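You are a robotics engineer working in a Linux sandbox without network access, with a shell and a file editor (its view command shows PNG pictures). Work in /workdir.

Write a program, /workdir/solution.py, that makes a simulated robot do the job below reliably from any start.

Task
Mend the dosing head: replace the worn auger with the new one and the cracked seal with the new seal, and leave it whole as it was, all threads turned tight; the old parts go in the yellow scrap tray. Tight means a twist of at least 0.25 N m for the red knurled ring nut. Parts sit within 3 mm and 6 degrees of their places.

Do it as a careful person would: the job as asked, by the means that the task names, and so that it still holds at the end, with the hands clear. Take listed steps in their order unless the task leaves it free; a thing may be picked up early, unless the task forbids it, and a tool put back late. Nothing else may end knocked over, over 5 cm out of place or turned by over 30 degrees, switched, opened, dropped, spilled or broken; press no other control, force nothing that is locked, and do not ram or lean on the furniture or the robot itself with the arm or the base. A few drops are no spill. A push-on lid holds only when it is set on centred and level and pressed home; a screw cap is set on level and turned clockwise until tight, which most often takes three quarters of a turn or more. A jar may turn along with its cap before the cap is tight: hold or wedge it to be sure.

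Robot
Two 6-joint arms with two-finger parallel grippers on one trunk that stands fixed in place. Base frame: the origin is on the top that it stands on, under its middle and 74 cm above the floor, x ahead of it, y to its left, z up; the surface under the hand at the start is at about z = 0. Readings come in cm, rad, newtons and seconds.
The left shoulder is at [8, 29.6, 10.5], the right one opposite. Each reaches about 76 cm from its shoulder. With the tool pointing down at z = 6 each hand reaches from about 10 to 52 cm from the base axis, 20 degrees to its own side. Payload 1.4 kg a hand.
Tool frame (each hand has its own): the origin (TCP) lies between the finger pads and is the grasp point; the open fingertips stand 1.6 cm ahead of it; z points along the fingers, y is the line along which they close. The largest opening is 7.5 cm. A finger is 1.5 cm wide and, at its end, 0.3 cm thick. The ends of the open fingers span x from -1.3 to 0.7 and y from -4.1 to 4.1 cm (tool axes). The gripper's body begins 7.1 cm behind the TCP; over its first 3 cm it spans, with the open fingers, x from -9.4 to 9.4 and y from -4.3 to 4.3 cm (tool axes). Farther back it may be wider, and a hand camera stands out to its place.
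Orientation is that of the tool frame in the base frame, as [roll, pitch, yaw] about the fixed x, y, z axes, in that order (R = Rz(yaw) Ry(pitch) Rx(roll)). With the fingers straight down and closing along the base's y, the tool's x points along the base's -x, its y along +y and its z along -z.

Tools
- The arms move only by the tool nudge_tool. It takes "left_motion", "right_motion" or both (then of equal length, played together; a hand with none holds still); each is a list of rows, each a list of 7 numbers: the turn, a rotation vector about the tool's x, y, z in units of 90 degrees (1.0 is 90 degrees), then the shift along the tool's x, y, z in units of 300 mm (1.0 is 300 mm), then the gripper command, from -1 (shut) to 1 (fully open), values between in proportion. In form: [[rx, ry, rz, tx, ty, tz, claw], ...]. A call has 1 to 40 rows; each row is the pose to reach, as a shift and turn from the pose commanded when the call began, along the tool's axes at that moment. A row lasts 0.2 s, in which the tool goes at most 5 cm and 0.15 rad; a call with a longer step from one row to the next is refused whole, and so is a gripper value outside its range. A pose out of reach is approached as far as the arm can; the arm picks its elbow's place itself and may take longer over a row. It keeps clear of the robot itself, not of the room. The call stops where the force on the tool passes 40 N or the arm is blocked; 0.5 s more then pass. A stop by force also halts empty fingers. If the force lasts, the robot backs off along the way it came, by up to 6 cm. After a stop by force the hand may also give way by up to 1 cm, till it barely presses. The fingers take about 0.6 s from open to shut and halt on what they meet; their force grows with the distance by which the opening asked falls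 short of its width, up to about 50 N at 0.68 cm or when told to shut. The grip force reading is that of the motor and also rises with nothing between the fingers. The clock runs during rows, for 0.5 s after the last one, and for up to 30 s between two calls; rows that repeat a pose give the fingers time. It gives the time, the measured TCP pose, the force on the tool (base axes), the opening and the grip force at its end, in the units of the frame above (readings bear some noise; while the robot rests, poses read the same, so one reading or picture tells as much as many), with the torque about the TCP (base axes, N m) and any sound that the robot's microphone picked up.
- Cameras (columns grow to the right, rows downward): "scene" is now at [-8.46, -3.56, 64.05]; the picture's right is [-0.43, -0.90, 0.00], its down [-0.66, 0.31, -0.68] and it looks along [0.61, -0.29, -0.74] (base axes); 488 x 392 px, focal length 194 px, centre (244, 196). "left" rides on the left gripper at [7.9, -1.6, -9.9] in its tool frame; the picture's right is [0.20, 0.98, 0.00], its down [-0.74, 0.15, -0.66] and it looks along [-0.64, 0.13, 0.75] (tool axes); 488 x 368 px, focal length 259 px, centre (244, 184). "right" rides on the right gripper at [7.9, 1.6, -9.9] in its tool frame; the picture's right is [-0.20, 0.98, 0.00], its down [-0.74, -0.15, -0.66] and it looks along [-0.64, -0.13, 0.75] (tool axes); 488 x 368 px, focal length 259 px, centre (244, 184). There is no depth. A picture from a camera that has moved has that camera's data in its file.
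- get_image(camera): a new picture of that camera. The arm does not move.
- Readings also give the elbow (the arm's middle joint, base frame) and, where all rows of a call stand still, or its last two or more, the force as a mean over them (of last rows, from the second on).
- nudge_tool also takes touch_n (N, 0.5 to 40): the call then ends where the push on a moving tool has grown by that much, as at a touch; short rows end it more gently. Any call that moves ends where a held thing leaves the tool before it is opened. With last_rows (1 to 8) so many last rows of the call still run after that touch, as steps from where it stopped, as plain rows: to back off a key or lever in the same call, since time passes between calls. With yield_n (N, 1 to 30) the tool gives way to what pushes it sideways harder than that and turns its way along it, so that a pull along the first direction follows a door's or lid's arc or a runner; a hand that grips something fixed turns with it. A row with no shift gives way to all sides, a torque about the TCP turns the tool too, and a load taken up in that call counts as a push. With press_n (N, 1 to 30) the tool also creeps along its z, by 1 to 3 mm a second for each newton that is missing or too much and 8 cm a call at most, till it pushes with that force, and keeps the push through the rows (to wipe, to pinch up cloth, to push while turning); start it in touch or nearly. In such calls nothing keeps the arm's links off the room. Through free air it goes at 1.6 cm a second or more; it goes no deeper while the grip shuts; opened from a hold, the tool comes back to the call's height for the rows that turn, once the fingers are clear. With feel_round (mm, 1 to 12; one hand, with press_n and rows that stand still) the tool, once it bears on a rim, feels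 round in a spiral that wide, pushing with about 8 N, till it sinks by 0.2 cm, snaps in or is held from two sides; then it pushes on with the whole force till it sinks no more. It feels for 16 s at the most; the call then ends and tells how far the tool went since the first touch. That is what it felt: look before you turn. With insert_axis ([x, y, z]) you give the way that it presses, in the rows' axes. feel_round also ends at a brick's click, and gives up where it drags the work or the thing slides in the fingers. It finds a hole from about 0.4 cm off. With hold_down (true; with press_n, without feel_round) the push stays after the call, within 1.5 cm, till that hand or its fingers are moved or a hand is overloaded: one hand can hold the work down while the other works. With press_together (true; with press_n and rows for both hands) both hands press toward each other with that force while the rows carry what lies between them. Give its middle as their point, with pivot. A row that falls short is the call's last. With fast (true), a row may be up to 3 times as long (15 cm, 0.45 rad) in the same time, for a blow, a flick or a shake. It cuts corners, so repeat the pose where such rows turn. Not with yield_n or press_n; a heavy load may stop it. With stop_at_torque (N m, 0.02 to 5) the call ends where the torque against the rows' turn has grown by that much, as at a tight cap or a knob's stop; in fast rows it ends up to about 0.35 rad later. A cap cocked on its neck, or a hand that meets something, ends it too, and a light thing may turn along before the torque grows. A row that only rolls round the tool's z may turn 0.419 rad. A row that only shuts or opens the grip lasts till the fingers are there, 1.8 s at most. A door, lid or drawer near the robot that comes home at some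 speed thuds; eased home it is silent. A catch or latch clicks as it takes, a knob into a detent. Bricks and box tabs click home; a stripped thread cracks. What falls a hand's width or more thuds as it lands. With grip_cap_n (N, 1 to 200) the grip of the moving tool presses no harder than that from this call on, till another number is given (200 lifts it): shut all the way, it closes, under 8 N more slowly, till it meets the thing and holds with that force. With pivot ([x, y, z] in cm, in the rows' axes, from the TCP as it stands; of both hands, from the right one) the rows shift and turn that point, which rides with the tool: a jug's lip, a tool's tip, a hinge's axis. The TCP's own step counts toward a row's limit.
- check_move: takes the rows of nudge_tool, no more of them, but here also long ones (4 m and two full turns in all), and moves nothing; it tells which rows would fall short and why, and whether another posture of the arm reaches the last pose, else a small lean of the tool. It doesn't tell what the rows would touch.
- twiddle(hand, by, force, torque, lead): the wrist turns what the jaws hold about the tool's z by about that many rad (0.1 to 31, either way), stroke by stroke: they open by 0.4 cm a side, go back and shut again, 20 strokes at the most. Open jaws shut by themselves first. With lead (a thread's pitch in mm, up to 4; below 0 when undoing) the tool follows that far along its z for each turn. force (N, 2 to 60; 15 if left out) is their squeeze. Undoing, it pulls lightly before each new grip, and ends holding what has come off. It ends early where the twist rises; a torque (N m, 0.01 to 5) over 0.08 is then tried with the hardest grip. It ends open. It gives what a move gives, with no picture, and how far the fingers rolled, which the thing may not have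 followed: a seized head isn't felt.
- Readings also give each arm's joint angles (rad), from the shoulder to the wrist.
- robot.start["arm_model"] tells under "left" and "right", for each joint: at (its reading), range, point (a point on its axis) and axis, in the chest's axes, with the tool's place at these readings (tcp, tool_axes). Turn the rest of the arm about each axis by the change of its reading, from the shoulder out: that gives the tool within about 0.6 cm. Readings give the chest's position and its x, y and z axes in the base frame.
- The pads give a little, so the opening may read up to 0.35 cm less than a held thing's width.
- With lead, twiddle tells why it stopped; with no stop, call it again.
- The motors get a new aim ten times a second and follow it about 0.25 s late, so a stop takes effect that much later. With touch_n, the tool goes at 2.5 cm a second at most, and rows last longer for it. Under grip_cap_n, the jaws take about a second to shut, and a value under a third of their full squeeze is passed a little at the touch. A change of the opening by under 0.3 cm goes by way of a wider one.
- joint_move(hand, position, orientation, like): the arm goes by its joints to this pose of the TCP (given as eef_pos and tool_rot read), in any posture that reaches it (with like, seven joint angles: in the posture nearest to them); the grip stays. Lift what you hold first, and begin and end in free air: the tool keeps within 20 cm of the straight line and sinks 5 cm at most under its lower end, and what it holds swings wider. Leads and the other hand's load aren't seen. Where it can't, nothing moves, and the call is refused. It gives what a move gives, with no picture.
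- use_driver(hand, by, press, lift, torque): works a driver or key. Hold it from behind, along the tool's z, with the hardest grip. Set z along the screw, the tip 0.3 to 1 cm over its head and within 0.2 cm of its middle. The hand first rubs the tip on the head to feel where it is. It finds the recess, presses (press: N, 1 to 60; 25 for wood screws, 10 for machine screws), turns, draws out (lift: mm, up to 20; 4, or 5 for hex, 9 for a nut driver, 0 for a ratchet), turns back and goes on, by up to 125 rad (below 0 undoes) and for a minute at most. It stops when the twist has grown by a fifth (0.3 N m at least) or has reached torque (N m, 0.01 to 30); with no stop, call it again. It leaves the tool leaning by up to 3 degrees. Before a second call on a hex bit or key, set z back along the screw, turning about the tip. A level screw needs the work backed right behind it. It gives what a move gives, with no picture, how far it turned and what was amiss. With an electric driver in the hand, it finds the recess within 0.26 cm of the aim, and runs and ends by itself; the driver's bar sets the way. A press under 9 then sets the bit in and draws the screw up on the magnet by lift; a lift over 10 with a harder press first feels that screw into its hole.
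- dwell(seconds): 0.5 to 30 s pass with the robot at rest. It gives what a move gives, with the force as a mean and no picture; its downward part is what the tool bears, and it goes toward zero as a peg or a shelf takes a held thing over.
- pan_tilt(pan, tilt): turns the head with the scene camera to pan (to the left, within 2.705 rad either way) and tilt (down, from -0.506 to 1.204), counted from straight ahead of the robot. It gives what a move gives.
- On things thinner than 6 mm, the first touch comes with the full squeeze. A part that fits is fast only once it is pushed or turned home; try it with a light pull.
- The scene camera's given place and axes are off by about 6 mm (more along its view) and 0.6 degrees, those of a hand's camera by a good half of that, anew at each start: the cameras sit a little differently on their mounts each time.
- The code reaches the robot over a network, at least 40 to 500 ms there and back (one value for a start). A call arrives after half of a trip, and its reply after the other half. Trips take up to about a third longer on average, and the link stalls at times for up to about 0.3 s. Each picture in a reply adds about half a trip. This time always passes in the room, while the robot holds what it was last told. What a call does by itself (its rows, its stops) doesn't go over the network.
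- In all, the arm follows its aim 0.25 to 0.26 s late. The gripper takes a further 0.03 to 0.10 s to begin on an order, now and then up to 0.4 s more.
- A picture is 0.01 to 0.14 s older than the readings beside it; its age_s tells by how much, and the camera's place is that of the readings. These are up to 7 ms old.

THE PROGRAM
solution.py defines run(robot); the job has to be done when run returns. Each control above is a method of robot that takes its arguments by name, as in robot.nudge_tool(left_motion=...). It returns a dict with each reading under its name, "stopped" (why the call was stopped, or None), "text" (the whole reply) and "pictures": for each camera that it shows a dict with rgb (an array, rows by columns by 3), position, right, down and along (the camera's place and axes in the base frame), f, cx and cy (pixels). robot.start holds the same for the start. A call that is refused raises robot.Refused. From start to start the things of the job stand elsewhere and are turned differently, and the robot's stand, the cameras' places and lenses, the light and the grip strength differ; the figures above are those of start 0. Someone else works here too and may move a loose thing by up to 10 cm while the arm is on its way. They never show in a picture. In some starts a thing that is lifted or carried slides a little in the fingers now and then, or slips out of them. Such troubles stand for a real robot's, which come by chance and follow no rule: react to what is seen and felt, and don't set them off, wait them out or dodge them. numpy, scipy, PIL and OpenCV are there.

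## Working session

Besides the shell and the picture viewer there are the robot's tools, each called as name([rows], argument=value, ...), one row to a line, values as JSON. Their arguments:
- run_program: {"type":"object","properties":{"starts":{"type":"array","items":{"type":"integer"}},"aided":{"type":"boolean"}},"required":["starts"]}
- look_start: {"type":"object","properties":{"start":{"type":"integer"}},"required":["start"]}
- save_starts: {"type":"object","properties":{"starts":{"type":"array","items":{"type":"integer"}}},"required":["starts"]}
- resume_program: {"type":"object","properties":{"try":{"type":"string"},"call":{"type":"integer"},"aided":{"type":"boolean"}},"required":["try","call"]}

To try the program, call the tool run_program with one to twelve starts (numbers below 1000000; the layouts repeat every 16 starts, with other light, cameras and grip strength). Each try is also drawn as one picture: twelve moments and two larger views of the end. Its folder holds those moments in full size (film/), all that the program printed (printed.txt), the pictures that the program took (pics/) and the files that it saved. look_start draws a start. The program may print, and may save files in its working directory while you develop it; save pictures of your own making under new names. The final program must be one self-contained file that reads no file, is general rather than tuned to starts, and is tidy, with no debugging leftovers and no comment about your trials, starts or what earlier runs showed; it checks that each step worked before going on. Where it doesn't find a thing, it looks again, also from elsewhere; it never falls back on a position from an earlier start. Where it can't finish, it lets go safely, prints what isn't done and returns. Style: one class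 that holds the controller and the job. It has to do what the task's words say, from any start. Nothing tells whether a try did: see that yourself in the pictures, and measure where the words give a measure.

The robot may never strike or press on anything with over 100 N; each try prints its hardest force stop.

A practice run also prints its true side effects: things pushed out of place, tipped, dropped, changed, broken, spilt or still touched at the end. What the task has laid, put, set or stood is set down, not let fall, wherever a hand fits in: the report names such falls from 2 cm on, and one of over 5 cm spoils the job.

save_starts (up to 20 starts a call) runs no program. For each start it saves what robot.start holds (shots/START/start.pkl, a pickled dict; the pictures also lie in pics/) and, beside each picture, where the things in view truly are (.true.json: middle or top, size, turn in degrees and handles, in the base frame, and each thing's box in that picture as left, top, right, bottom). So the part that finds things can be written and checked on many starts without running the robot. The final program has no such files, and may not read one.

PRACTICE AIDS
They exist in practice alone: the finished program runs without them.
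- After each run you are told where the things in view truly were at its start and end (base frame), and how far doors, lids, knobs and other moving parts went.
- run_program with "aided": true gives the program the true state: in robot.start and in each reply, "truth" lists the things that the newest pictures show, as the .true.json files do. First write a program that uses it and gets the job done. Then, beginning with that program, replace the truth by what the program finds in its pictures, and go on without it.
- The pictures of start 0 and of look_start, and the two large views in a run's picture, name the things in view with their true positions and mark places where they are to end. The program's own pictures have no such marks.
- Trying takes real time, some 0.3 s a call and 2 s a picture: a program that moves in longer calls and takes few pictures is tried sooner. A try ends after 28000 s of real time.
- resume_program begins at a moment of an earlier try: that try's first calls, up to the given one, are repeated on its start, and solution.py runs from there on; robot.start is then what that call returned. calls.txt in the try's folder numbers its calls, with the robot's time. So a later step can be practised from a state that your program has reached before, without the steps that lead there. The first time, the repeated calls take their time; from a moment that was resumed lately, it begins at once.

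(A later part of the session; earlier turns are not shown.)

```bash
cd /workdir && cat src/c_arm.py src/d_see.py
```

```text
class Mender:
    """The right arm's controller, its sight and the job."""

    def __init__(self, robot):
        self.robot = robot
        model = robot.start["arm_model"]["right"]
        chest = np.array(robot.start["chest position"])
        self.model_joints = np.array(model["at"])[JOINTS]
        self.ranges = np.array(model["range"])[JOINTS]
        self.pivots = np.array(model["point"])[JOINTS] + chest
        self.axes = np.array(model["axis"])[JOINTS]
        self.axes /= norm(self.axes)[:, None]
        self.model_tool = frame(np.array(model["tcp"]) + chest,
                                Rotation.from_matrix(np.transpose(model["tool_axes"])).as_rotvec())
        self.base = self.pivots[0] * [1, 1, 0]
        self.zero = np.zeros(6)         # true joint angles less their readings
        self.lead = np.zeros(6)         # commanded joint angles less the true ones
        self.claw = 1.0
        self.note(robot.start)
        self.given_mount = inverse(self.pose) @ camera_pose(robot.start["pictures"]["right"])
        self.mount = self.given_mount   # the hand camera in the tool frame
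        self.table_tint = {}
        self.views = []
        self.head = None
        self.tray = None
        self.held = None                # the part in the fingers
        self.setbacks = 0               # in the present step
        self.posts = {}                 # upright things to keep clear of: place, radius, height
        self.tube = new_part("tube", "reddish", NUT, np.vstack([NUT, TUBE + Z * NUT_HANG]), 2.65, NUT_FOOT + NUT_RISE)
        self.worn = new_part("worn auger", "rust", AUGER, AUGER, 1.8, AUGER_FOOT)
        self.auger = new_part("new auger", "steel", AUGER, AUGER, 1.8, AUGER_FOOT)
        self.brass = new_part("brass ring", "yellow", RING, RING, 4.04, NECK_TOP + RING_HEIGHT)
        self.cracked = new_part("cracked seal", "tan", RING, RING, 4.04, NECK_TOP)
        self.seal = new_part("new seal", "blue", RING, RING, 4.04, NECK_TOP)

    # ------------------------------------------------------------ kinematics

    def chain(self, joints):
        """The tool's pose, and a point and the direction of each joint's axis."""
        pose, pivots, axes = np.eye(4), [], []
        for pivot, axis, angle in zip(self.pivots, self.axes, joints - self.model_joints):
            pivots.append(put(pose, pivot))
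            axes.append(pose[:3, :3] @ axis)
            link = frame(turn=axis * angle)
            link[:3, 3] = pivot - link[:3, :3] @ pivot
            pose = pose @ link
        return pose @ self.model_tool, np.array(pivots), np.array(axes)

    def forward(self, joints):
        return self.chain(joints)[0]

    def jacobian(self, joints, point=(0, 0, 0)):
        pose, pivots, axes = self.chain(joints)
        return pose, np.vstack([np.cross(axes, put(pose, point) - pivots).T, axes.T])

    def solve(self, pose, joints):
        """The joint angles for a pose that lie nearest to those given, or None."""
        weights = np.array([1, 1, 1, 20, 20, 20])
        for _ in range(40):
            reached, slope = self.jacobian(joints)
            miss, slope = between(reached, pose) * weights, slope * weights[:, None]
            if norm(miss) < 2e-3:
                return joints
            step = np.linalg.solve(slope.T @ slope + 0.5 * np.eye(6), slope.T @ miss)
            joints = joints + step * min(1, 0.4 / abs(step).max())
        return None

    def near(self, pose, joints):
        joints = self.solve(pose, joints)
        if joints is None:
            raise Setback("a pose is out of reach")
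        return joints

    def posture(self, pose, margin=0.05):
        """The joint angles for a pose, or None if the arm cannot take it."""
        seed = np.array([self.heading(pose[:3, 3]), 0.1, 1.8, 1.1, np.pi / 2, 0])
        joints = self.solve(pose, seed)
        if joints is None:
            return None
        camera = (self.forward(joints - self.zero) @ self.mount)[:3, 3]
        if norm((camera - self.base)[:2]) < 9.5 + 10 * margin:
            return None
        joints[5] = wrapped(joints[5])
        low, high = self.ranges.T + self.zero
        # Near its full stretch the arm strays from the poses that it is given.
        low[2], high[3] = 0.42, min(high[3], 1.02 + 0.47 * joints[2])
        return joints if ((joints > low + margin) & (joints < high - margin)).all() else None

    def heading(self, place):
        return bearing(place - self.base)

    def offset(self, point=(0, 0, 0)):
        """How far the hand is turned to the left from the arm's heading toward a point of the tool."""
        return wrapped(bearing(self.pose[:3, 1]) - np.pi / 2 - self.heading(put(self.pose, point)))

    # ------------------------------------------------------------ motion

    def note(self, reply):
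        self.reply = reply
        self.gap = reply["right_finger_gap"]
        self.force = np.array(reply.get("right_mean force", reply["right_wrist_force"]))
        turn = Rotation.from_euler("xyz", reply["right_tool_rot"]).as_rotvec()
        self.note_pose(frame(reply["right_eef_pos"], turn))

    def note_pose(self, read):
        rough = np.array(self.reply["right_joint angles"])[JOINTS]
        fine = self.solve(read, rough)
        self.joints = (rough if fine is None else fine) + self.zero
        self.pose = self.forward(self.joints)

    def send(self, rows, **options):
        """Run the rows. Returns False if the arm was stopped; it is then at rest and aims where it is."""
        self.note(self.robot.nudge_tool(right_motion=rows, **options))
        stopped = self.reply["stopped"]
        if stopped:
            self.note({**self.robot.dwell(seconds=0.5), "stopped": stopped})
        return not stopped

    def play(self, aims, **options):
        """Command these joint angles in turn. Returns False if the arm was stopped."""
        last, steps = self.joints + self.lead, []
        low, high = self.ranges.T + self.zero
        for aim in np.clip(aims, low + 0.01, high - 0.01):
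            speeds = [self.jacobian(joints)[1] @ (aim - last) for joints in np.linspace(last, aim, 3)]
            count = int((norm(np.reshape(speeds, (3, 2, 3))) / [4.5, 0.135]).max()) + 1
            steps.extend(np.linspace(last, aim, count + 1)[1:])
            last = aim
        for first in range(0, len(steps), 40):
            origin, rows = inverse(self.forward(self.joints + self.lead - self.zero)), []
            for aim in steps[first:first + 40]:
                row = between(np.eye(4), origin @ self.forward(aim - self.zero))
                rows.append([*(row[3:] / (np.pi / 2)), *(row[:3] / 30), self.claw])
            done = self.send(rows, **options)
            self.lead = (aim - self.joints) * done
            self.check_fingers()
            if not done:
                return False
        return True

    def track(self, way, free=True, push=None, **options):
        """Go through these joint angles, each joint led by its friction lag.

        free says that nothing is touched, so that what the arm falls short by is not a push.
        push is a force (N) and a point of the tool: the joints are wound up by as much more as
        it takes to bear on that point with that force.
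        """
        lead, run, last, aims = np.clip(self.lead, -PLAY, PLAY), np.zeros(6), self.joints, []
        for index, joints in enumerate(way):
            step, last = joints - last, joints
            run = np.where(run * step > 0, run + step, step)
            lead = np.where(abs(run) > 0.002, PLAY * np.sign(run), lead)
            aims.append(joints + lead)
            if push is not None:
                torque = self.jacobian(joints, push[1])[1][:3].T @ push[0] / 100
                aims[-1] += torque / STIFFNESS * min(1, (index + 1) / 3)
        done = self.play(aims + aims[-1:], **options)
        if done and free and (abs(self.lead).max() < 0.07 or norm(self.force) < 6):
            self.lead = np.where(abs(run) > 0.02, PLAY * np.sign(run), np.clip(self.lead, -PLAY, PLAY))
        return done

    @staticmethod
    def paces(change, step):
        """The shares of a move at which its rows lie; a brisk one is eased to its end."""
        rows = max(norm(change[:3]) / step, norm(change[3:]) / 0.09, 0.01)
        if rows < 0.7 or step < 1:
            return np.linspace(0, 1, int(rows) + 2)[1:]
        return np.r_[np.linspace(0, rows - 0.6, int(rows - 0.6) + 2)[1:], rows - 0.15, rows] / rows

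    def through(self, poses, within=1.8, **options):
        way = [self.joints]
        for pose in poses:
            way.append(self.near(pose, way[-1]))
        return self.track(way[1:], **options) and norm((self.pose - poses[-1])[:3, 3]) < within

    def line(self, goal, step=2.5, **options):
        """Move the tool straight to the goal, by step (cm) a row."""
        change = between(self.pose, goal)
        return self.through([moved(self.pose, *np.split(change * share, 2))
                             for share in self.paces(change, step)], **options)

    def settle(self, goal, point=(0, 0, 0), within=(0.15, 0.15, 0.3), tries=3):
        """Run up to the goal with every joint, as for a descent, till a point of the tool is over its own."""
        joints = self.near(goal, self.joints)
        sense = np.where(self.near(moved(goal, -Z), joints) > joints - 0.002, 1, -1)
        for _ in range(tries):
            if norm((put(self.pose, point) - put(goal, point)) / within) < 1:
                return
            self.track([joints - sense * back for back in (0.024, 0.024, 0.018, 0.012, 0.006, 0)])

    def roll(self, angle, step=0.39, **options):
        """Turn the tool about its own z. Returns False if it was stopped."""
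        angles = np.r_[np.linspace(0, angle, int(abs(angle) / step) + 2)[1:], angle]
        rows = [[0, 0, turn / (np.pi / 2), 0, 0, 0, self.claw] for turn in angles]
        goal = self.forward(self.joints + self.lead - self.zero) @ frame(turn=angle * Z)
        aim = self.solve(goal, self.joints - self.zero) if self.send(rows, **options) else None
        self.lead = np.zeros(6) if aim is None else aim + self.zero - self.joints
        return aim is not None

    def grip(self, gap, force=200):
        """Set the fingers to this opening; 0 shuts them on what lies between, with that force."""
        if (abs(self.lead) > PLAY + 0.004).any():
            self.play([self.joints + np.clip(self.lead, -PLAY, PLAY)])
        self.claw = float(np.clip(2 * gap / FULL_GAP - 1, -1, 1))
        for _ in range(3):
            self.play([self.joints + self.lead] * 2, grip_cap_n=force)
            if gap > 0 or self.reply["right_finger_force"] > min(force, 50) / 2:
                return

    def raised(self, pose, height, margin=0.05):
        """A posture with the TCP over the pose at that height, leaning outward as needed."""
        across = np.cross(toward(self.heading(pose[:3, 3])), Z)
        for lean in np.arange(0, 61, 5) * DEG:
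            joints = self.posture(moved(pose, Z * max(0, height - pose[2, 3]), across * lean), margin)
            if joints is not None:
                return joints
        return None

    def crossing(self, start, end):
        change = between(self.forward(start), self.forward(end))
        change[3:] = Z * max(norm(change[3:]), 0.7 * abs(end - start).max())
        return [start + (end - start) * share for share in self.paces(change, 3.0)]

    def travel(self, goal):
        """Go to a pose in free air: up, across no higher than is safe, and down."""
        end = self.posture(goal, 0.03)
        if end is None:
            raise Setback("a pose is out of reach")
        points = hand_points(self.gap)
        if self.held:
            points = np.vstack([points, put(self.held.in_hand, self.held.hull)])
        for height in np.arange(min(self.pose[2, 3], goal[2, 3]), 30, 1.5):
            ends = [self.raised(self.pose, height, 0), self.raised(goal, height, 0.02)]
            if ends[0] is None or ends[1] is None:
                continue
            across = self.crossing(*ends)
            swept = np.vstack([put(self.forward(joints), points) for joints in ends + across])
            if self.is_clear(swept):
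                way = self.crossing(self.joints, ends[0]) + across + self.crossing(ends[1], end)
                way = [b for a, b in zip([self.joints] + way, way) if abs(b - a).max() > 1e-3]
                if not self.track(way + [end]):
                    raise Setback(f"the arm was stopped on its way: {self.reply['stopped']}")
                return
        raise Setback("there is no clear way for the hand")

    def stand_off(self, heading=-30 * DEG):
        """Take the hand up and aside, out of the scene camera's way."""
        self.travel(hand(self.base + 24 * toward(heading) + Z * 22, heading, 20 * DEG))

    def is_clear(self, points, floor=4.5, margin=1.3):
        return points[:, 2].min() > floor and not any(
            ((norm(points[:, :2] - place[:2]) < radius + margin) & (points[:, 2] < height + margin)).any()
            for place, radius, height in self.posts.values())

    # ------------------------------------------------------------ sight

    def look(self, camera="right"):
        picture = self.robot.get_image(camera=camera)["pictures"][camera]
        view = SimpleNamespace(rgb=picture["rgb"].astype(np.float32), focal=picture["f"],
                               centre=np.array([picture["cx"], picture["cy"]]),
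                               pose=camera_pose(picture), camera=camera, gap=self.gap)
        if camera == "right":
            aim = self.joints + self.lead
            self.note_pose(view.pose @ inverse(self.given_mount))
            self.lead = aim - self.joints
            view.reading = self.joints - self.zero
            view.pose = self.pose @ self.mount
        self.classify(view)
        self.views.append(view)
        return view

    def classify(self, view):
        """Add to a view the masks of the materials, of the ground and of what the hand leaves open."""
        camera, (red, blue) = view.camera, tints(view.rgb)
        if camera not in self.table_tint:
            green = (red < -0.08) & (blue < -0.05) & (red + blue < -0.25)
            self.table_tint[camera] = np.median(red[green]), np.median(blue[green])
        view.masks = colours(red - self.table_tint[camera][0], blue - self.table_tint[camera][1])
        view.ground = view.masks["table"].copy()
        if self.head is not None:
            on_plate = silhouette(view, [box(7.9, 6.4, 0, 0.8)], self.head) > 0
            view.ground |= on_plate & (red < self.table_tint[camera][0] + 0.05)
        view.bare = cv2.erode(np.uint8(view.ground), np.ones((5, 5)))
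        # In shade the tray has the tint of the cracked seal or of the worn auger, but it is lighter than the auger.
        view.tray = view.masks["yellow"] | view.masks["tan"] | view.masks["rust"]
        view.masks["rust"] &= view.rgb[..., 1] < 0.6 * np.median(np.r_[view.rgb[view.masks["table"], 1], 100])
        view.tray &= ~view.masks["rust"]
        view.ground |= view.tray & ~view.masks["tan"]
        view.light = np.log(view.rgb.mean(2) + 6)
        view.open = np.ones(red.shape, bool)
        if camera == "right":
            gripper = [finger(-1, view.gap), finger(1, view.gap), box(2, 9, -9, -7.1)]
            hidden = silhouette(view, gripper, view.pose @ inverse(self.mount))
            view.open = cv2.dilate(hidden, np.ones((3, 3))) == 0

    def match(self, view, inside, outside, level, core, rim, headings):
        """How well each place on a level shows a shape of one mask within a rim of another.

        core and rim are masks over a pattern's own coordinates. Returns the places, and at each
        the best score and its heading.
        """
        places = CELLS + self.base + Z * level
        pixels = project(view, places)
        inner, outer = sample(inside, pixels), sample(outside, pixels)
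        x, y = np.meshgrid(*[np.arange(-10, 10.01, CELL)] * 2)
        scores = []
        for heading in headings:
            along, across = x * np.cos(heading) + y * np.sin(heading), y * np.cos(heading) - x * np.sin(heading)
            kernels = [np.float32(shape(along, across)) for shape in (core, rim)]
            scores.append(np.prod([cv2.filter2D(image, -1, kernel / kernel.sum())
                                   for image, kernel in zip((inner, outer), kernels)], 0))
        return places, np.max(scores, 0), np.asarray(headings)[np.argmax(scores, 0)]

    def find_head(self):
        """Find the head's blue plate with the scene camera, moving the arm if it is in the way."""
        def within(x, y):
            return lambda along, across: (abs(along) < x) & (abs(across) < y)

        for heading in (None, -30 * DEG, 60 * DEG):
            if heading is not None:
                self.stand_off(heading)
            view = self.look("scene")
            places, scores, headings = self.match(
                view, view.masks["plate"], view.masks["table"], 0.8,
                lambda *at: within(7.4, 5.9)(*at) & ~within(4.6, 3.9)(*at),
                lambda *at: within(9, 7.5)(*at) & ~within(7.8, 6.3)(*at), np.arange(0, 180, 5) * DEG)
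            best = np.unravel_index(scores.argmax(), scores.shape)
            if scores[best] > 0.25:
                self.head = frame(places[best] * [1, 1, 0], headings[best] * Z)
                self.posts["head"] = self.head[:3, 3], 3.2, TUBE_FOOT + TUBE_LENGTH
                return
        raise Setback("the dosing head was not found")

    def sight_head(self, view, rough):
        """Fit the closed head in a picture, allowing for an arm that is not yet calibrated."""
        start, masks = self.head, view.masks
        if rough:
            nut = project(view, put(start, Z * (NUT_FOOT + NUT_HEIGHT / 2)))
            _, _, sizes, middles = cv2.connectedComponentsWithStats(np.uint8(masks["red"]))
            blob = np.argmin(norm(middles - nut)[1:] + 1000 * (sizes[1:, 4] < 900)) + 1
            start = moved(start, np.subtract(*on_level(view, [middles[blob], nut], NUT_FOOT + 2)))
        shapes = [([PLATE], masks["plate"], masks["table"]),
                  ([NUT + Z * NUT_FOOT], masks["red"], ~masks["red"] & (view.rgb.max(2) > 60))]
        return fit(view, shapes, start, freedoms(2.0, 0.1), (16, 10, 6, 3, 2, 2))

    def calibrate(self):
        """Find the joints' zeros, the hand camera's true mount and the head's place."""
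        sightings, first_guess = [], self.head
        for offset, lean, distance, height in SURVEY:
            heading = self.heading(self.head[:3, 3]) + offset * DEG
            place = self.head[:3, 3] - distance * toward(heading) + Z * height
            joints = self.raised(hand(place, heading, lean * DEG), height)
            if joints is None:
                continue
            self.travel(self.forward(joints))
            view = self.look()
            seen = self.sight_head(view, rough=not sightings)
            if seen.points > 110:
                doubt = 0.5 * seen.doubt + np.diag([0.08] * 3 + [0.003] * 3) ** 2
                sightings.append((view, inverse(view.pose) @ seen.pose,
                                  np.linalg.inv(np.linalg.cholesky(doubt))))
                self.adjust(sightings, first_guess)
        if len(sightings) < 4:
            raise Setback("the hand camera did not get enough good views of the head")
        for view in self.views:
            self.classify(view)
        motor = lattice((-0.7, 0, 0.7), (7, 8, 9), [2.5])
        sides = [self.head, self.head @ frame(turn=np.pi * Z)]
        self.head = min(sides, key=lambda head: sum(
            sample(view.bare, project(view, put(head, motor))[None]).sum() for view in self.views))

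    def adjust(self, sightings, first_guess):
        """Fit the zeros, the mount and the head to the sightings and to the fingertips' pixels."""
        doubts = np.r_[0.01, 0.02, 0.02, 0.03, 0.03, 0.06, [0.4] * 3, [0.007] * 3, 1.0, 1.0, 0.1]
        views = [view for view, _, _ in sightings]
        tips = np.array([[0.75, side * (self.gap / 2 + 0.155), 1.58] for side in (-1, 1)])
        eye = SimpleNamespace(pose=self.mount, focal=views[0].focal, centre=views[0].centre)
        tip_pixels = [fingertip(views, guess) for guess in project(eye, tips)] if len(views) > 3 else None

        def model(amounts):
            zero, shift, turn, place, heading = np.split(amounts * doubts, [6, 9, 12, 14])
            return (zero, moved(self.given_mount, shift, turn),
                    moved(first_guess, np.r_[place, 0], heading * Z))

        def misses(amounts):
            zero, eye.pose, head = model(amounts)
            parts = [weights @ between(head, self.forward(view.reading + zero) @ eye.pose @ seen)
                     for view, seen, weights in sightings]
            if tip_pixels is not None:
                parts.append((project(eye, tips) - tip_pixels).ravel() / 0.6)
            return np.concatenate(parts + [amounts])

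        zero, self.mount, self.head = model(
            least_squares(misses, np.zeros(len(doubts)), loss="soft_l1", f_scale=2.5).x)
        self.joints = self.joints - self.zero + zero
        self.pose, self.zero = self.forward(self.joints), zero
        self.posts["head"] = self.head[:3, 3], *self.posts["head"][1:]
        for view in self.views:
            if view.camera == "right":
                view.pose = self.forward(view.reading + zero) @ self.mount
```

```bash
cd /workdir && cat src/e_find.py; cat src/g_job.py
```

```text
    # ------------------------------------------------------------ room on the table

    def fixed_height(self, points, margin=0.0):
        """The height of the head's plate, block or motor at each point, 0 beside them."""
        x, y, _ = np.moveaxis(put(inverse(self.head), points), -1, 0)
        return np.max([top * ((x > x0 - margin) & (x < x1 + margin) & (y > y0 - margin) & (y < y1 + margin))
                       for x0, x1, y0, y1, top in FIXED], 0)

    def blocked(self, points):
        """Which points may lie in something: no picture shows bare ground behind or under them."""
        column = points[..., None, :] * [[1, 1, share] for share in (0, 0.3, 0.6, 1)]
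        flat = column.reshape(len(points), -1, 3)
        bare = np.max([sample(view.bare, project(view, flat)) for view in self.views[-14:]], 0)
        fixed = self.fixed_height(points, 0.3)
        taken = np.where(fixed > 1, False, bare.reshape(column.shape[:-1]).max(-1) < 0.9)
        taken |= points[..., 2] < self.fixed_height(points) + 0.3 * (fixed > 1) * fixed
        for place, radius, height in self.posts.values():
            taken |= (norm((points - place)[..., :2]) < radius) & (points[..., 2] < height)
        return taken

    def roomiest(self, choices):
        """Of (cost, opening, tool poses) choices, the cheapest that is in reach and leaves room for the hand.

        Returns its opening and its first pose. After setbacks it asks for more room and varies.
        """
        points = np.array([np.vstack([put(pose, hand_points(gap + 0.4 + 0.3 * self.setbacks)) for pose in poses])
                           for _, gap, poses in choices])
        taken = self.blocked(points)
        if self.tray is not None:
            taken &= (abs(put(inverse(self.tray), points)[..., :2]) > TRAY_ROOM).any(-1)
        crowding = (taken * np.interp(points[..., 2], [3, 12], [1, 0.05])).sum(1)
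        variety = 0.4 * self.setbacks * np.random.default_rng(self.setbacks).random(len(choices))
        for index in np.argsort(crowding + variety + [choice[0] for choice in choices]):
            _, gap, poses = choices[index]
            if all(self.posture(moved(pose, Z * up)) is not None for pose in poses for up in (3, 0)):
                return gap, poses[0]
        raise Setback("there is no grip within reach")

    def free_spots(self, off_head):
        """Places within easy reach that have bare table round them, the best first."""
        places = (CELLS + self.base)[::2, ::2]
        bare = ~self.blocked(places + Z * 0.3) & (self.fixed_height(places) == 0)
        room = cv2.distanceTransform(np.uint8(bare), cv2.DIST_L2, 5)[::3, ::3] * 2 * CELL
        places = places[::3, ::3]
        reach, off = norm(places - self.base), norm(places - self.head[:3, 3])
        good = (reach > 23) & (reach < 42) & (off > off_head) & (room > 3.5)
        if not good.any():
            raise Setback("there is no free place on the table")
        return places[good][np.argsort((0.05 * (reach + off) - np.minimum(room, 7))[good])]

    def find_tray(self):
        """The pose of the scrap tray: the middle of its floor, with x along its long sides."""
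        if self.setbacks:
            self.stand_off()
        view = self.look("scene")
        places = CELLS + self.base + Z * 2.5
        yellow = np.uint8(sample(view.masks["yellow"], project(view, places)) > 0.5)
        patches = cv2.findContours(cv2.dilate(yellow, np.ones((3, 3))), cv2.RETR_EXTERNAL, cv2.CHAIN_APPROX_SIMPLE)[0]
        for middle, sides, angle in map(cv2.minAreaRect, patches):
            if 11 < min(sides) * CELL < 18 and 14 < max(sides) * CELL < 22:
                place = places[round(middle[1]), round(middle[0])] * [1, 1, 0] + Z * TRAY_FLOOR
                return frame(place, (angle + 90 * (sides[1] > sides[0])) * DEG * Z)
        raise Setback("the scrap tray is not in view")

    # ------------------------------------------------------------ finding the parts

    def look_at(self, place, offset=0.0, distance=9.0):
        """Point the fingers at a place from some way off and take a picture."""
        for farther, turn, lean in lattice((0, 4, 8, 12), (offset, 0), (0, 10, -10, 20, -20, 30, 40, 50, 60)):
            pose = hand(place, self.heading(place) + turn, lean * DEG) @ frame(-Z * (distance + farther))
            points = put(pose, hand_points(self.gap))
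            _, behind, height = put(inverse(self.head), points).T
            if (behind < LEAFLET + height / 2).all() and self.is_clear(points) and self.posture(pose) is not None:
                self.travel(pose)
                break
        return self.look()

    def sight(self, view, part, start, shift=0.4, tilts=(0.02, 0.12)):
        """Fit a part in a picture near its start pose. Returns its pose, or None.

        It counts as tilted, or after a fall as lying on its side, only if that fits far better.
        """
        if part.marks is AUGER:
            middle, heading = put(start, Z * AUGER_LENGTH / 2), bearing(start[:3, 2])
            middle[2] = self.fixed_height(middle) + AUGER_RADIUS + 0.15
            score, pose = max((fit_auger(view, part.colour, lying(middle, heading + flip),
                                         freedoms((0.5, 0.5, 0.15), 0.12)[:, [0, 1, 2, 5]]) for flip in (0, np.pi)),
                              key=lambda seen: seen[0])
            return pose if score > 0.56 else None
        mask = view.masks[part.colour] & view.open
        shapes = [([part.marks], mask, ~mask & view.open)]
        trials = [(start, tilt) for tilt in tilts]
        if part.fell and not self.on_head(part):
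            pixel, (radius, _, height) = project(view, middle_of(part, start)), part.marks.max(0)
            trials.append((frame(on_level(view, pixel, height / 2) * [1, 1, 0]), tilts[0]))
            trials += [(lying(on_level(view, pixel, radius), turn * DEG, height), 0.2) for turn in range(0, 180, 30)]
        usual, *unusual = (fit(view, shapes, pose, freedoms(shift, tilt), (12, 6, 3, 2, 2)) for pose, tilt in trials)
        seen = max([usual] + unusual, key=lambda seen: seen.share + 0.25 * (seen is usual))
        return seen.pose if seen.points > 25 and seen.share > 0.3 else None

    def spots(self, view, part):
        """The poses that the patches of a part's colour and size in a picture suggest."""
        if part.marks is AUGER:
            return self.auger_spots(view, part)
        count, labels, boxes, middles = cv2.connectedComponentsWithStats(
            np.uint8(view.masks[part.colour] & view.open))
        poses = []
        for label in np.nonzero(boxes[1:, 4] > 25)[0] + 1:
            middle = part.marks[:, 2].mean()
            place = on_level(view, middles[label], middle)
            for _ in range(2):
                place = on_level(view, middles[label], middle + self.fixed_height(place))
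            pose = frame(place - Z * middle)
            size = boxes[label, 4] / (silhouette(view, [part.marks], pose).sum() + 1)
            if (0.25 < size < 1.4 and 12 < norm(place - self.base) < 64
                    and share_round(view, labels == label, view.ground, 3) > 0.3):
                poses.append(pose)
        return poses

    def auger_spots(self, view, part):
        places = (CELLS + self.base)[::2, ::2]
        places = places + Z * (AUGER_RADIUS + self.fixed_height(places))[..., None]
        pixels = project(view, places)
        places = places[(sample(view.masks[part.colour] & view.open, pixels) > 0.5) & (places[..., 2] < 2)
                        & (sample(cv2.blur(np.float32(view.ground), (31, 31)), pixels) > 0.2)]
        if len(places) == 0:
            return []
        headings = np.arange(0, 360, 12) * DEG
        scores = np.array([likeness(view, part.colour, places, np.tile(toward(heading), (len(places), 1)))
                           for heading in headings])
        heading, place = np.unravel_index(scores.argmax(), scores.shape)
        pose = self.sight(view, part, lying(places[place], headings[heading]))
        return [] if pose is None else [pose]

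    def guesses(self, part):
        """Where a part may be: where it was last, where the pictures suggest, then all over the table."""
        if part.pose is not None:
            yield part.pose
        for view in self.views[:-15:-1]:
            yield from self.spots(view, part)
        for reach, heading, offset in SEARCH:
            yield from self.spots(self.look_at(self.base + reach * toward(heading * DEG), offset * DEG, 17), part)
            if heading < -30:
                yield from self.spots(self.look("scene"), part)

    def locate(self, part):
        """Look closely wherever a part may be, till it is found. Returns the picture that shows it."""
        tried = []
        for first in self.guesses(part):
            pending = [first]
            while pending:
                guess = pending.pop()
                place = middle_of(part, guess)
                if any(norm(place - other) < 3 for other in tried):
                    continue
                tried.append(place)
                view = self.look_at(place, (0, 35, -35)[self.setbacks % 3] * DEG)
                pending += self.spots(view, part)
                for start in [guess] + [pose for pose in pending if norm(middle_of(part, pose) - place) < 4]:
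                    pose = self.sight(view, part, start, (0.6, 0.6, 0.2))
                    if pose is not None:
                        part.pose = pose
                        return view
        raise Setback(f"the {part.name} was not found")

    def fit_plate(self, view):
        seen = fit(view, [([PLATE], view.masks["plate"], view.masks["table"])], self.head,
                   freedoms(0.2, 0.006), (5, 3, 2, 2))
        return seen.pose if seen.points > 40 else self.head

    def sight_plate(self, view):
        """The head's pose, as calibrated and as its plate shows in this picture."""
        return moved(self.head, (self.fit_plate(view) - self.head)[:3, 3] * [0.6, 0.6, 1])

    def sight_stack(self, view):
        """The head's pose, as the brass ring on it shows in this picture."""
        mask, along = view.masks["yellow"], bearing(view.pose[:3, 2])
        seen = fit(view, [([RING + Z * self.brass.seat], mask, ~mask)], self.head,
                   freedoms((0.06, 0.3, 0.3), 0.001, frame(turn=along * Z)[:3, :3]), (12, 6, 3, 2, 2))
        return seen.pose if seen.points > 30 else self.head

    def on_head(self, part):
        return part.pose is not None and norm((part.pose - self.head)[:2, 3]) < 1.2 and part.pose[2, 2] > 0.9

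    def seated(self, part):
        return self.head @ frame(Z * part.seat)

    # ------------------------------------------------------------ the nut and the tube

    def beside_nut(self):
        heading = self.heading(self.head[:3, 3])
        return hand(self.head[:3, 3] - 7.5 * toward(heading) + Z * 11.5, heading)

    def nut_rise(self):
        """Look from beside the nut how far it stands above its height when tight."""
        view = self.look()
        head, mask = self.fit_plate(view), view.masks["reddish"] & view.open
        seen = fit(view, [([NUT + Z * NUT_FOOT], mask, ~mask & view.open)], head,
                   freedoms((0.02, 0.02, 0.6), 0.002), (12, 6, 3, 2, 2))
        return (seen.pose - head)[2, 3] if seen.points > 20 else np.inf

    def straddle(self):
        """Bring the open fingers round the nut, from beside it and past the tube. Returns the place to grip."""
        heading = self.heading(self.head[:3, 3])
        self.line(hand(self.head[:3, 3] + Z * 11.5, heading))
        place = put(self.sight_plate(self.look()), Z * (NUT_FOOT + 3.6))
        self.descend(hand(place, heading))
        return place

    def upright(self, place):
        """The pose with the fingers straight down at a place, and the hand turned as it is."""
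        return hand(place, bearing(self.pose[:3, 1]) - np.pi / 2)

    def grip_nut(self, place, offset, force):
        """Centre the open fingers, so that they don't drag the nut, turn to that offset and grip."""
        self.grip(FULL_GAP)
        self.play([self.near(self.upright(place), self.joints)])
        self.roll(self.offset() - offset)
        self.grip(0, force)
        if abs(self.gap - NUT_WIDTH) > 0.4:
            self.grip(FULL_GAP)
            raise Setback("the fingers did not get hold of the ring nut")

    def leave_nut(self, place):
        self.grip(FULL_GAP)
        self.line(self.upright(place + Z * 3.5), 1.5)
        self.roll(self.offset())
        self.line(self.beside_nut())

    def nut_gives(self):
        """Pull lightly on the nut, and keep the pull. Returns whether the nut comes up."""
        level = self.pose[2, 3]
        self.line(moved(self.pose, Z), free=False)
        return self.pose[2, 3] > level + 0.5

    def unscrew(self):
        """Undo the nut till it comes up off its thread, and leave it resting there."""
        self.grip(FULL_GAP)
        self.travel(self.beside_nut())
        place = self.straddle()
        for _ in range(STROKES):
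            self.grip_nut(place, -STROKE / 2, 30)
            level = self.pose[2, 3]
            free = self.nut_gives()
            if not free:
                self.must(self.roll(-STROKE), "the ring nut did not turn")
                free = self.pose[2, 3] > level + 0.5 and self.nut_gives()
            if free:
                self.line(moved(self.pose, Z * (level + 0.3 - self.pose[2, 3])), 0.4, free=False)
                return self.leave_nut(place)
        self.leave_nut(place)
        raise Setback("the ring nut did not come loose")

    def tighten(self, place):
        """Turn the nut on in small steps with the hardest grip. Returns whether it bears the twist for tight."""
        self.grip_nut(place, 0, 200)
        for _ in range(20):
            self.roll(0.02)
            if self.reply["right_torque"][2] > TIGHT:
                return True
        return False

    def screw_down(self):
        """Run the nut down with a light grip that may slip, tighten it, and look whether it is down."""
        place = self.straddle()
        for _ in range(STROKES):
            self.grip_nut(place, STROKE / 2, 10)
            tight = not self.roll(STROKE, 0.16, stop_at_torque=0.15) and self.tighten(place)
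            if tight:
                break
        self.leave_nut(place)
        if not tight or self.nut_rise() > 0.25:
            raise Setback("the ring nut did not come down tight")

    def tube_heading(self, middle, heading):
        """Look which way along this heading the top of a tube points that lies in its nut."""
        view = self.look_at(middle, wrapped(heading + np.pi / 2 - self.heading(middle), np.pi) * 0.8)
        return min(heading, heading + np.pi, key=lambda way: flange_width(view, middle, toward(way)))

    def stand_up(self, tube):
        """Stand a lying tube up by its nut, tipping it so low over the table that it cannot slide out.

        If the hand cannot lean far enough back to begin with, the tube is only laid where it can.
        """
        self.grip(FULL_GAP)
        middle = middle_of(tube, tube.pose)
        heading = self.tube_heading(middle, bearing(tube.pose[:3, 2]))
        tube.pose = lying(middle, heading, NUT_HEIGHT)
        grips = [(lean, hand(middle, heading, lean * DEG) @ frame(turn=turn * DEG * Z))
                 for lean, turn in lattice(range(-40, 41, 10), (0, 180))]
        choices = [(abs(lean) / 20 + 5 * (lean > -40), self.gap, [grip]) for lean, grip in grips
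                   if self.is_clear(put(grip, hand_points(self.gap)), 0, 2.5)]
        self.close_on(tube, self.roomiest(choices)[1], width=NUT_WIDTH)
        try:
            tipping = frame(turn=80 * DEG * Y * np.sign(tube.in_hand[0, 2]) * (tube.in_hand[2, 2] < -0.55))
            starts = [lying(spot + Z * 4, self.heading(spot) + turn * DEG, NUT_HEIGHT) @ inverse(tube.in_hand)
                      for spot in self.free_spots(18)[:20] for turn in (-90, 90)]
            start = self.roomiest([(norm(between(self.pose, pose)[3:]), self.gap, [pose, pose @ tipping])
                                   for pose in starts])[1]
            self.travel(start)
            self.must(self.line(start @ tipping, 1.2, free=False), "the tube could not be stood up")
            self.touch_down(moved(start @ tipping, -Z * 1.5), 2.5)
        finally:
            if self.held:
                self.let_go(6)
                tube.pose, tube.fell = frame(self.pose[:3, 3] * [1, 1, 0]), True

    def pick_tube(self, tube):
        """Take the tube, with the nut hanging from its flange."""
        mounted = self.on_head(tube)
        if mounted:
            tube.pose = self.seated(tube)
            self.unscrew()
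        self.grip(tube.width + 2.4)
        if not mounted:
            self.locate(tube)
            if on_its_side(tube.pose):
                self.stand_up(tube)
                raise Setback("the tube lay on its side")
        place, drop = tube.pose[:3, 3], (NUT_HANG - NUT_RISE) * mounted
        self.close_on(tube, hand(place + Z * (drop + 5.9), self.heading(place), 30 * DEG), 4)
        tube.in_hand = tube.in_hand @ frame(Z * (drop - NUT_HANG))
        self.draw_off(9.8 if mounted else 5.5)
        self.posts["head"] = self.head[:3, 3], 2.4, AUGER_FOOT + AUGER_LENGTH
        self.check_hold(self.look())

    def park_tube(self, tube):
        """Stand the tube where it is not in the way of the hand at the head."""
        behind = self.head[:3, 3] - 10 * toward(self.heading(self.head[:3, 3]))
        spot = min(self.free_spots(15), key=lambda spot: norm(spot - behind) < 13)
        goal = self.upright_at(spot)
        self.travel(moved(goal, Z * 2))
        self.line(moved(goal, Z * (1 - NUT_HANG)), 0.6)
        self.touch_down(moved(goal, -Z * NUT_HANG), 1.5)
        self.let_go(5)
        tube.pose = frame(spot)
        self.posts[tube.name] = spot, 3.0, TUBE_LENGTH

    def mount_tube(self, tube):
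        """Lower the held tube over the auger till it stands on the brass ring, and screw the nut down."""
        goal = self.upright_at(put(self.head, Z * (TUBE_FOOT - NUT_HANG)))
        above = moved(goal, Z * (AUGER_FOOT + AUGER_LENGTH + 0.4 - TUBE_FOOT))
        self.travel(moved(above, Z * NUT_HANG))
        self.descend(above)
        self.settle(above, put(tube.in_hand, Z * NUT_HANG))
        self.line(moved(goal, -0.5 * Z), 0.4, free=False, touch_n=9)
        if (self.pose - goal)[2, 3] > 0.9:
            self.line(above, 1.2)
            self.park_tube(tube)
            raise Setback("the tube would not go down over the auger")
        self.posts["head"] = self.head[:3, 3], 3.2, TUBE_FOOT + TUBE_LENGTH
        self.let_go(4)
        self.grip(FULL_GAP)
        self.travel(self.beside_nut())
        if self.nut_rise() > NUT_RISE + 0.4:
            raise Setback("the ring nut does not sit on its thread")
        self.screw_down()

    # ------------------------------------------------------------ the job

    def survey(self):
        self.find_head()
        self.calibrate()
        for part in (self.tube, self.worn, self.brass, self.cracked):
            part.pose = self.seated(part)

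    def carry(self, part, pick, place):
        """Pick a part, unless it is in the fingers already, and place it."""
        if self.held is not part:
            pick(part)
        place(part)

    def discard(self, part, pick):
        """Carry an old part to the scrap tray, unless a try before has laid it there.

        One that fell into the tray is taken up again and set down, if the fingers can get at it.
        """
        to_set_down = self.held is part or self.on_head(part) or (part.fell and self.setbacks < TRIES / 2)
        if to_set_down or not self.in_tray(part, self.locate(part)):
            self.carry(part, pick, self.scrap)

    def withdraw(self):
        """Put down what is still in the fingers, and take the hand away."""
        part = self.held
        if part is self.tube:
            self.park_tube(part)
        elif part is not None:
            (self.lay_auger if part.marks is AUGER else self.park_ring)(part)
        self.stand_off()

    def attempt(self, name, step, *details):
        """Try a step till it works; after each setback the hand gets into free air.

        A picture that holds nothing to fit ends in a ValueError or an IndexError.
        """
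        troubles = Setback, self.robot.Refused, ValueError, IndexError
        for self.setbacks in range(TRIES):
            try:
                step(*details)
                return True
            except troubles as trouble:
                print(f"Trying to {name}: {trouble}")
            with contextlib.suppress(*troubles):
                if self.held is None:
                    self.grip(self.gap + 1.4)
                self.rise(3)
        return False

    def steps(self):
        return [
            ("find the dosing head", self.survey),
            ("take off the ring nut and the tube", self.carry, self.tube, self.pick_tube, self.park_tube),
            ("scrap the worn auger", self.discard, self.worn, self.pick_auger),
            ("take off the brass ring", self.carry, self.brass, self.pick_ring, self.park_ring),
            ("scrap the cracked seal", self.discard, self.cracked, self.pick_ring),
            ("fit the new seal", self.carry, self.seal, self.pick_ring, self.mount_ring),
            ("put the brass ring back", self.carry, self.brass, self.pick_ring, self.mount_ring),
            ("fit the new auger", self.carry, self.auger, self.pick_auger, self.seat_auger),
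            ("put the tube back and turn the ring nut tight", self.carry, self.tube, self.pick_tube, self.mount_tube),
        ]

    def mend(self):
        """Go through the steps. One that fails ends the job, unless it is an old part that got lost."""
        undone, stuck = [], False
        for name, step, *details in self.steps():
            if stuck or not self.attempt(name, step, *details):
                undone.append(name)
                stuck = stuck or step != self.discard or self.held is not None or self.on_head(details[0])
        if not self.attempt("take the hand clear", self.withdraw):
            undone.append("take the hand clear")
        print("Not done: " + "; ".join(undone) if undone else "The dosing head is mended.")


def run(robot):
    Mender(robot).mend()
```

```bash
cd /workdir && cat src/f_handle.py
```

```text
    # ------------------------------------------------------------ picking and placing

    def must(self, done, what):
        if not done:
            raise Setback(f"{what} ({self.reply['stopped'] or 'the hand fell short'})")

    def rise(self, height, step=1.5):
        goal = self.raised(self.pose, self.pose[2, 3] + height, 0)
        return goal is not None and self.line(self.forward(goal), step)

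    def way_down(self, goal):
        return [moved(goal, Z * up) for up in (2, 1.2, 0.7, 0.35, 0.15)
                if goal[2, 3] + up < self.pose[2, 3]] + [goal]

    def descend(self, goal):
        self.must(self.through(self.way_down(goal), 1.0), "the hand met something on its way down")

    def touch_down(self, goal, slack):
        """Go down, at the end step by step, till the hand bears on something within slack of the goal."""
        self.through(self.way_down(moved(goal, Z * 0.3)), free=False)
        aim, level = 0.3, (self.pose - goal)[2, 3]
        while level - aim < 0.45 and level > -1.2 and not self.reply["stopped"]:
            aim = min(aim, level) - 0.3
            self.through([moved(goal, Z * (aim + up)) for up in (0.15, 0)], free=False)
            level = (self.pose - goal)[2, 3]
        self.must(level < slack and not self.reply["stopped"], "the hand met something on its way down")

    def lowest(self, pose, gap):
        return min(put(pose, finger(side, gap))[:, 2].min() for side in (-1, 1))

    def close_on(self, part, grasp, above=3.0, touch=False, width=None):
        """Come down to the grasp, aimed anew by a last look, and take hold of the part.

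        With touch the fingertips go down to what the part lies on, which tells how it is held.
        width is the opening to expect, if the grip is not the usual one.
        """
        self.travel(moved(grasp, Z * above))
        seen = self.sight(self.look(), part, part.pose, (0.4, 0.4, 0.3))
        if seen is None or norm(middle_of(part, seen) - middle_of(part, part.pose)) > 1.5:
            raise Setback(f"the {part.name} is no longer where it was")
        grasp, part.pose = moved(grasp, middle_of(part, seen) - middle_of(part, part.pose)), seen
        if touch:
            self.settle(moved(grasp, Z * (above - 1)), Z * TIP, (0.25, 0.25, 0.6))
            self.touch_down(grasp, 1.0)
            seen = moved(seen, Z * (self.lowest(self.pose, self.gap) - put(seen, part.hull)[:, 2].min()))
        else:
            self.descend(grasp)
            self.settle(grasp, within=(0.3, 0.3, 0.15))
        hold = inverse(self.pose) @ seen
        self.grip(0)
        if abs(self.gap - (width or part.width)) > 0.2:
            raise Setback(f"the fingers did not get hold of the {part.name}")
        # The fingers draw the part into their middle plane.
        hold = moved(hold, turn=np.cross(hold[:3, 2], hold[:3, 2] * [1, 0, 1]))
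        part.in_hand, self.held = moved(hold, -Y * hold[1, 3]), part
        self.posts.pop(part.name, None)

    def lift(self):
        self.must(self.rise(3), f"the {self.held.name} could not be lifted")
        self.check_hold(self.look())

    def check_fingers(self):
        """If the part has left the fingers, note where it may have fallen."""
        part = self.held
        if part is None or (self.gap > 0.3 and self.reply["right_finger_force"] > 5):
            return
        self.held, part.pose, part.fell = None, self.pose @ part.in_hand, True
        place = middle_of(part, part.pose) * [1, 1, 0]
        place += Z * self.fixed_height(place)
        if self.on_head(part):
            part.pose = self.seated(part)
        else:
            part.pose = lying(place + Z * AUGER_RADIUS, 0) if part.marks is AUGER else frame(place)
        raise Setback(f"the {part.name} has slipped out of the fingers")

    def draw_off(self, height):
        """Pull the held part straight up off the head; if it sticks, leave it there."""
        start = self.pose
        if not (self.line(moved(start, Z * 2), 0.4, within=1.3) and self.line(moved(start, Z * height), 1.2)):
            name = self.held.name
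            self.line(start, 0.6)
            self.let_go()
            raise Setback(f"the {name} would not come off")

    def check_hold(self, view):
        """Note how the part sits in the fingers now. Returns whether the picture shows it there."""
        part = self.held
        start = self.pose @ part.in_hand
        if part.marks is AUGER:
            axes = np.c_[np.cross(self.pose[:3, 1], start[:3, 2]), self.pose[:3, 1], start[:3, 2]]
            score, pose = fit_auger(view, part.colour, start, freedoms((0.08, 0.08, 0.4), 0.02, axes)[:, :4])
            seen = score > 0.35
        else:
            mask = view.masks[part.colour]
            best = fit(view, [([part.marks], mask, ~mask & view.open)], start,
                       freedoms((0.5, 0.03, 0.01), 0.003, self.pose[:3, :3]), (14, 8, 4, 2, 2))
            seen, pose = best.points > 20, best.pose
        if seen:
            part.in_hand = inverse(self.pose) @ pose
        return seen

    def upright_at(self, place, offset=0.0):
        """The tool pose that stands the held part upright at a place."""
        tool = inverse(self.held.in_hand)
        return frame(place, (self.heading(place) + offset - bearing(tool[:3, 1]) + np.pi / 2) * Z) @ tool

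    def let_go(self, rise=3.0):
        part, self.held = self.held, None
        part.pose, part.fell = self.pose @ part.in_hand, False
        self.grip(self.gap + 1.4)
        self.rise(rise)

    def set_down(self, goal, above=3.0):
        self.travel(moved(goal, Z * above))
        self.touch_down(goal, 2.5)
        self.let_go()

    def foot(self):
        return put(self.pose, self.held.in_hand[:3, 3])

    def bear(self, poses, force=2.5):
        """Go through these poses while bearing down on the held part's foot."""
        self.must(self.through(poses, 3.0, free=False, push=(-force * Z, self.held.in_hand[:3, 3])),
                  f"the {self.held.name} met something")

    def stir(self, middle, radius, offset, force):
        """Bear on the held part's foot and take it once round a small circle, turning the hand to that offset."""
        turns = np.linspace(self.offset(self.held.in_hand[:3, 3]), offset, 9)
        steps = np.vstack([radius * toward_all(np.arange(8) * np.pi / 4), np.zeros(3)])
        self.bear([self.upright_at(middle + step, turn) for step, turn in zip(steps, turns)], force)

    def land(self, place, offset):
        """Set the held part's foot on a place, from just over it."""
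        if self.foot()[2] < place[2] + 0.2:
            self.line(self.upright_at(place + Z * 0.9, offset), 0.6)
        self.settle(self.upright_at(place + Z * 0.4, offset), self.held.in_hand[:3, 3], (0.1, 0.1, 0.25))
        self.through([self.upright_at(place + Z * up, offset) for up in (0.25, 0.1, -0.05, -0.15)], free=False)

    def seek(self, hole, steps, radius, sweep):
        """Try the held part's foot at these steps from a hole, till it sinks in. Returns whether it did.

        The steps are counted along the hand's heading and across it. At each, the foot is stirred
        within that radius while the hand sweeps through these offsets; where the foot gives, it is
        rocked there with more force.
        """
        for place in put(frame(hole, (self.heading(hole) + sweep[0]) * Z), steps):
            self.land(place, sweep[0])
            for before, after in zip(sweep, sweep[1:]):
                level = self.foot()[2]
                self.stir(np.r_[(0.4 * place + 0.6 * self.foot())[:2], level - 0.1], radius, after, 2.5)
                while self.foot()[2] < min(level - 0.1, hole[2]):
                    level = self.foot()[2]
                    if level < hole[2] - 0.55:
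                        return True
                    self.stir(self.foot() - Z * 0.1, 0.08, before, 5)
                    before, after = after, before
                if self.foot()[2] < hole[2] - 0.55:
                    return True
        self.rise(2)
        return False

    def push_home(self, height):
        """Slide the held part down till its foot bears at that height, and let it go."""
        for force in (3, 6, 9):
            foot, offset = self.foot(), self.offset(self.held.in_hand[:3, 3])
            levels = np.r_[np.arange(foot[2] - 0.2, height, -0.2), [height] * 3]
            self.bear([self.upright_at(np.r_[foot[:2], level], offset + 0.02 * (-1) ** index)
                       for index, level in enumerate(levels)], force)
            if self.foot()[2] < height + 0.25:
                break
        if self.foot()[2] > height + 0.6:
            self.line(moved(self.pose, Z * 2.5), 0.5)
            return False
        self.let_go()
        return True

    def in_tray(self, part, view):
        """Whether a picture shows the part near its pose, with the tray's yellow all round it."""
        pose = self.sight(view, part, part.pose)
        floor = view.tray | view.masks["yellow"]
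        return pose is not None and share_round(view, silhouette(view, [part.marks], pose), floor, 5) > 0.6

    def scrap(self, part):
        """Lay the held part in the scrap tray: the auger at its far end, the seal at its near end."""
        self.tray = self.find_tray()
        along, across, _, middle = self.tray[:3].T
        spot = middle + along * np.sign(along @ (middle - self.base)) * (3.5 if part.marks is AUGER else -2.2)
        across = self.heading(spot) + wrapped(bearing(across) - self.heading(spot), np.pi)
        for heading, lean in lattice((across, self.heading(spot)), (-20, -10) if part.marks is AUGER else [0]):
            goal = hand(spot, heading, lean * DEG)
            hull = put(goal @ part.in_hand, part.hull)
            lowest = min(hull[:, 2].min(), self.lowest(goal, 0))
            shift = spot - (hull.min(0) + hull.max(0)) / 2
            goal = moved(goal, [*shift[:2], spot[2] - lowest])
            if self.posture(goal) is not None and self.posture(moved(goal, Z * 5)) is not None:
                break
        self.travel(moved(goal, Z * 5))
        view = self.look()
        round_it = project(view, spot + 3 * toward_all(np.arange(36) * 10 * DEG))[None]
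        if sample(view.masks["table"], round_it).sum() > 2:
            raise Setback("the scrap tray is no longer where it was")
        self.touch_down(goal, 2.5)
        self.let_go(5)
        if not self.in_tray(part, self.look()):
            raise Setback(f"the {part.name} is not in the scrap tray")

    # ------------------------------------------------------------ the rings

    def pick_ring(self, ring):
        self.grip(ring.width + 1.6)
        self.locate(ring)
        if on_its_side(ring.pose):
            self.pick_edgewise(ring)
            self.park_ring(ring)
            raise Setback(f"the {ring.name} stood on its edge")
        place, choices, mounted = ring.pose[:3, 3], [], self.on_head(ring)
        for offset, lean in lattice(range(-90, 91, 15), (0, 10, 20, 30)):
            pose = hand(place, self.heading(place) + offset * DEG, lean * DEG) @ frame([-0.15, 0, -1.25])
            pose = moved(pose, Z * (place[2] + 0.25 * mounted - self.lowest(pose, 0)))
            choices.append((abs(offset) / 100 + lean / 8, self.gap, [pose]))
        self.close_on(ring, self.roomiest(choices)[1], 2.5, touch=not mounted)
        self.lift()

    def pick_edgewise(self, ring):
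        """Take a ring that stands on its edge by its two faces."""
        place, heading = middle_of(ring, ring.pose) * [1, 1, 0], bearing(ring.pose[:3, 2])
        place += Z * (self.fixed_height(place) + 3.0)
        self.grip(3.0)
        choices = [(abs(lean) / 20, self.gap, [hand(place, heading + turn * DEG, lean * DEG)])
                   for turn, lean in lattice((-90, 90), range(-30, 31, 15))]
        self.close_on(ring, self.roomiest(choices)[1], width=RING_HEIGHT)

    def park_ring(self, ring):
        """Lay the held ring on the table; one held by its faces is set down aslant, so that it tips flat."""
        spot = self.free_spots(11)[0]
        aslant = hand(spot + Z * 2.4, self.heading(spot)) @ frame(turn=40 * DEG * X)
        self.set_down(aslant if on_its_side(ring.in_hand) else self.upright_at(spot))
        ring.pose = frame(spot)
        self.posts[ring.name] = spot, 2.5, RING_HEIGHT

    def mount_ring(self, ring):
        """Set the held ring on the spigot, and look whether it sits there."""
        if ring.in_hand[2, 2] > -np.cos(14 * DEG):
            self.park_ring(ring)
            self.pick_ring(ring)
        self.travel(self.upright_at(self.head[:3, 3] + Z * (SOCKET_TOP + 2.5)))
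        view = self.look()
        if self.check_hold(view):
            head = self.sight_plate(view)
            hole = put(head, Z * SOCKET_TOP)
            self.descend(self.upright_at(hole + Z * 0.4))
            if self.seek(hole, RING_STEPS, 0.08, (0, 0)) and self.push_home(head[2, 3] + ring.seat):
                seat = moved(head, Z * ring.seat)
                seen = self.sight(self.look(), ring, seat, (0.3, 0.3, 0.2), [0.005])
                if seen is None or norm((seen - seat)[:3, 3]) > 0.6:
                    raise Setback(f"the {ring.name} is not seated")
                ring.pose = self.seated(ring)
                return
        self.park_ring(ring)
        raise Setback(f"the {ring.name} would not go over the spigot")

    # ------------------------------------------------------------ the augers

    def auger_grip(self, pose, along=AUGER_GRIP, lean=-30, turn=0, tilt=0):
        """A grip on a lying auger, with the fingertips on the ground; by default one to stand it up."""
        place = put(pose, Z * along)
        tool = hand(place, bearing(pose[:3, 2]) + turn * DEG) @ frame(turn=tilt * DEG * X)
        tool = tool @ frame(turn=-lean * DEG * Y)
        depth = self.lowest(tool, 3.2) - (place[2] - AUGER_RADIUS)
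        return tool @ frame(Z * depth / -tool[2, 2])

    def pick_auger(self, auger):
        if self.on_head(auger) and (self.setbacks % 2 == 0 or self.stands(auger)):
            return self.pull_auger(auger)
        self.grip(4.2)
        self.locate(auger)
        choices = [((4.2 - gap) / 2, gap, [self.auger_grip(auger.pose)]) for gap in (4.2, 3.7, 3.2)]
        for along, lean, turn, tilt in lattice((2.1, 3, 3.9, 4.8, 5.7), range(-30, 41, 10), (0, 180),
                                               (-16, -8, 0, 8, 16)):
            cost = 1.5 + abs(along - 3.6) / 4 + abs(lean) / 50 + abs(tilt) / 5
            choices.append((cost, 3.2, [self.auger_grip(auger.pose, along, lean, turn, tilt)]))
        gap, grasp = self.roomiest(choices)
        self.grip(gap)
        self.close_on(auger, grasp, 3.2, touch=True)
        self.lift()

    def lay_auger(self, auger):
        """Lay the held auger where there is room for a grip that can stand it up."""
        tool, choices = inverse(auger.in_hand), []
        for rank, spot in enumerate(self.free_spots(12)[:60]):
            for offset in range(-120, 121, 30):
                pose = lying(spot + Z * AUGER_RADIUS, self.heading(spot) + offset * DEG)
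                choices.append((rank / 60, 4.2, [pose @ tool, self.auger_grip(pose)]))
        self.set_down(self.roomiest(choices)[1])

    def pull_auger(self, auger):
        """Draw the auger out of its socket."""
        self.grip(4.5)
        auger.pose = self.seated(auger)
        place = auger.pose[:3, 3]
        grasp = hand(place + Z * 6.1, self.heading(place), 50 * DEG)
        self.travel(moved(grasp, Z * 4))
        self.descend(grasp)
        self.settle(grasp, within=(0.25, 0.25, 0.5))
        self.grip(0)
        if abs(self.gap - auger.width) > 0.25:
            raise Setback(f"the fingers did not get hold of the {auger.name}")
        auger.in_hand, self.held = inverse(self.pose) @ auger.pose, auger
        self.draw_off(3)
        self.posts["head"] = place, 2.4, SOCKET_TOP

    def seat_auger(self, auger):
        """Stand the held auger in the square socket."""
        if abs(auger.in_hand[2, 2] + 0.5) > 0.1 or auger.in_hand[0, 3] < 3.2:
            self.lay_auger(auger)
            self.pick_auger(auger)
        hole, sweep = put(self.head, Z * SOCKET_TOP), AUGER_SWEEP * DEG * (-1) ** self.setbacks
        self.travel(self.upright_at(hole + Z * 3, sweep[0]))
        self.descend(self.upright_at(hole + Z * 0.6, sweep[0]))
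        head = self.sight_stack(self.look())
        if not (self.seek(put(head, Z * SOCKET_TOP), AUGER_STEPS, 0.25, sweep)
                and self.push_home(head[2, 3] + auger.seat)):
            self.lay_auger(auger)
            raise Setback(f"the {auger.name} would not go into the socket")
        self.posts["head"] = self.head[:3, 3], 2.4, AUGER_FOOT + AUGER_LENGTH
        if not self.stands(auger):
            raise Setback(f"the {auger.name} does not stand in the socket")

    def stands(self, auger):
        """Look whether the auger stands on the head."""
        view = self.look_at(self.head[:3, 3] + Z * 11.5)
        return fit_auger(view, auger.colour, self.seated(auger), freedoms((0.2, 0.2, 0.4))[:, :3])[0] > 0.12
```

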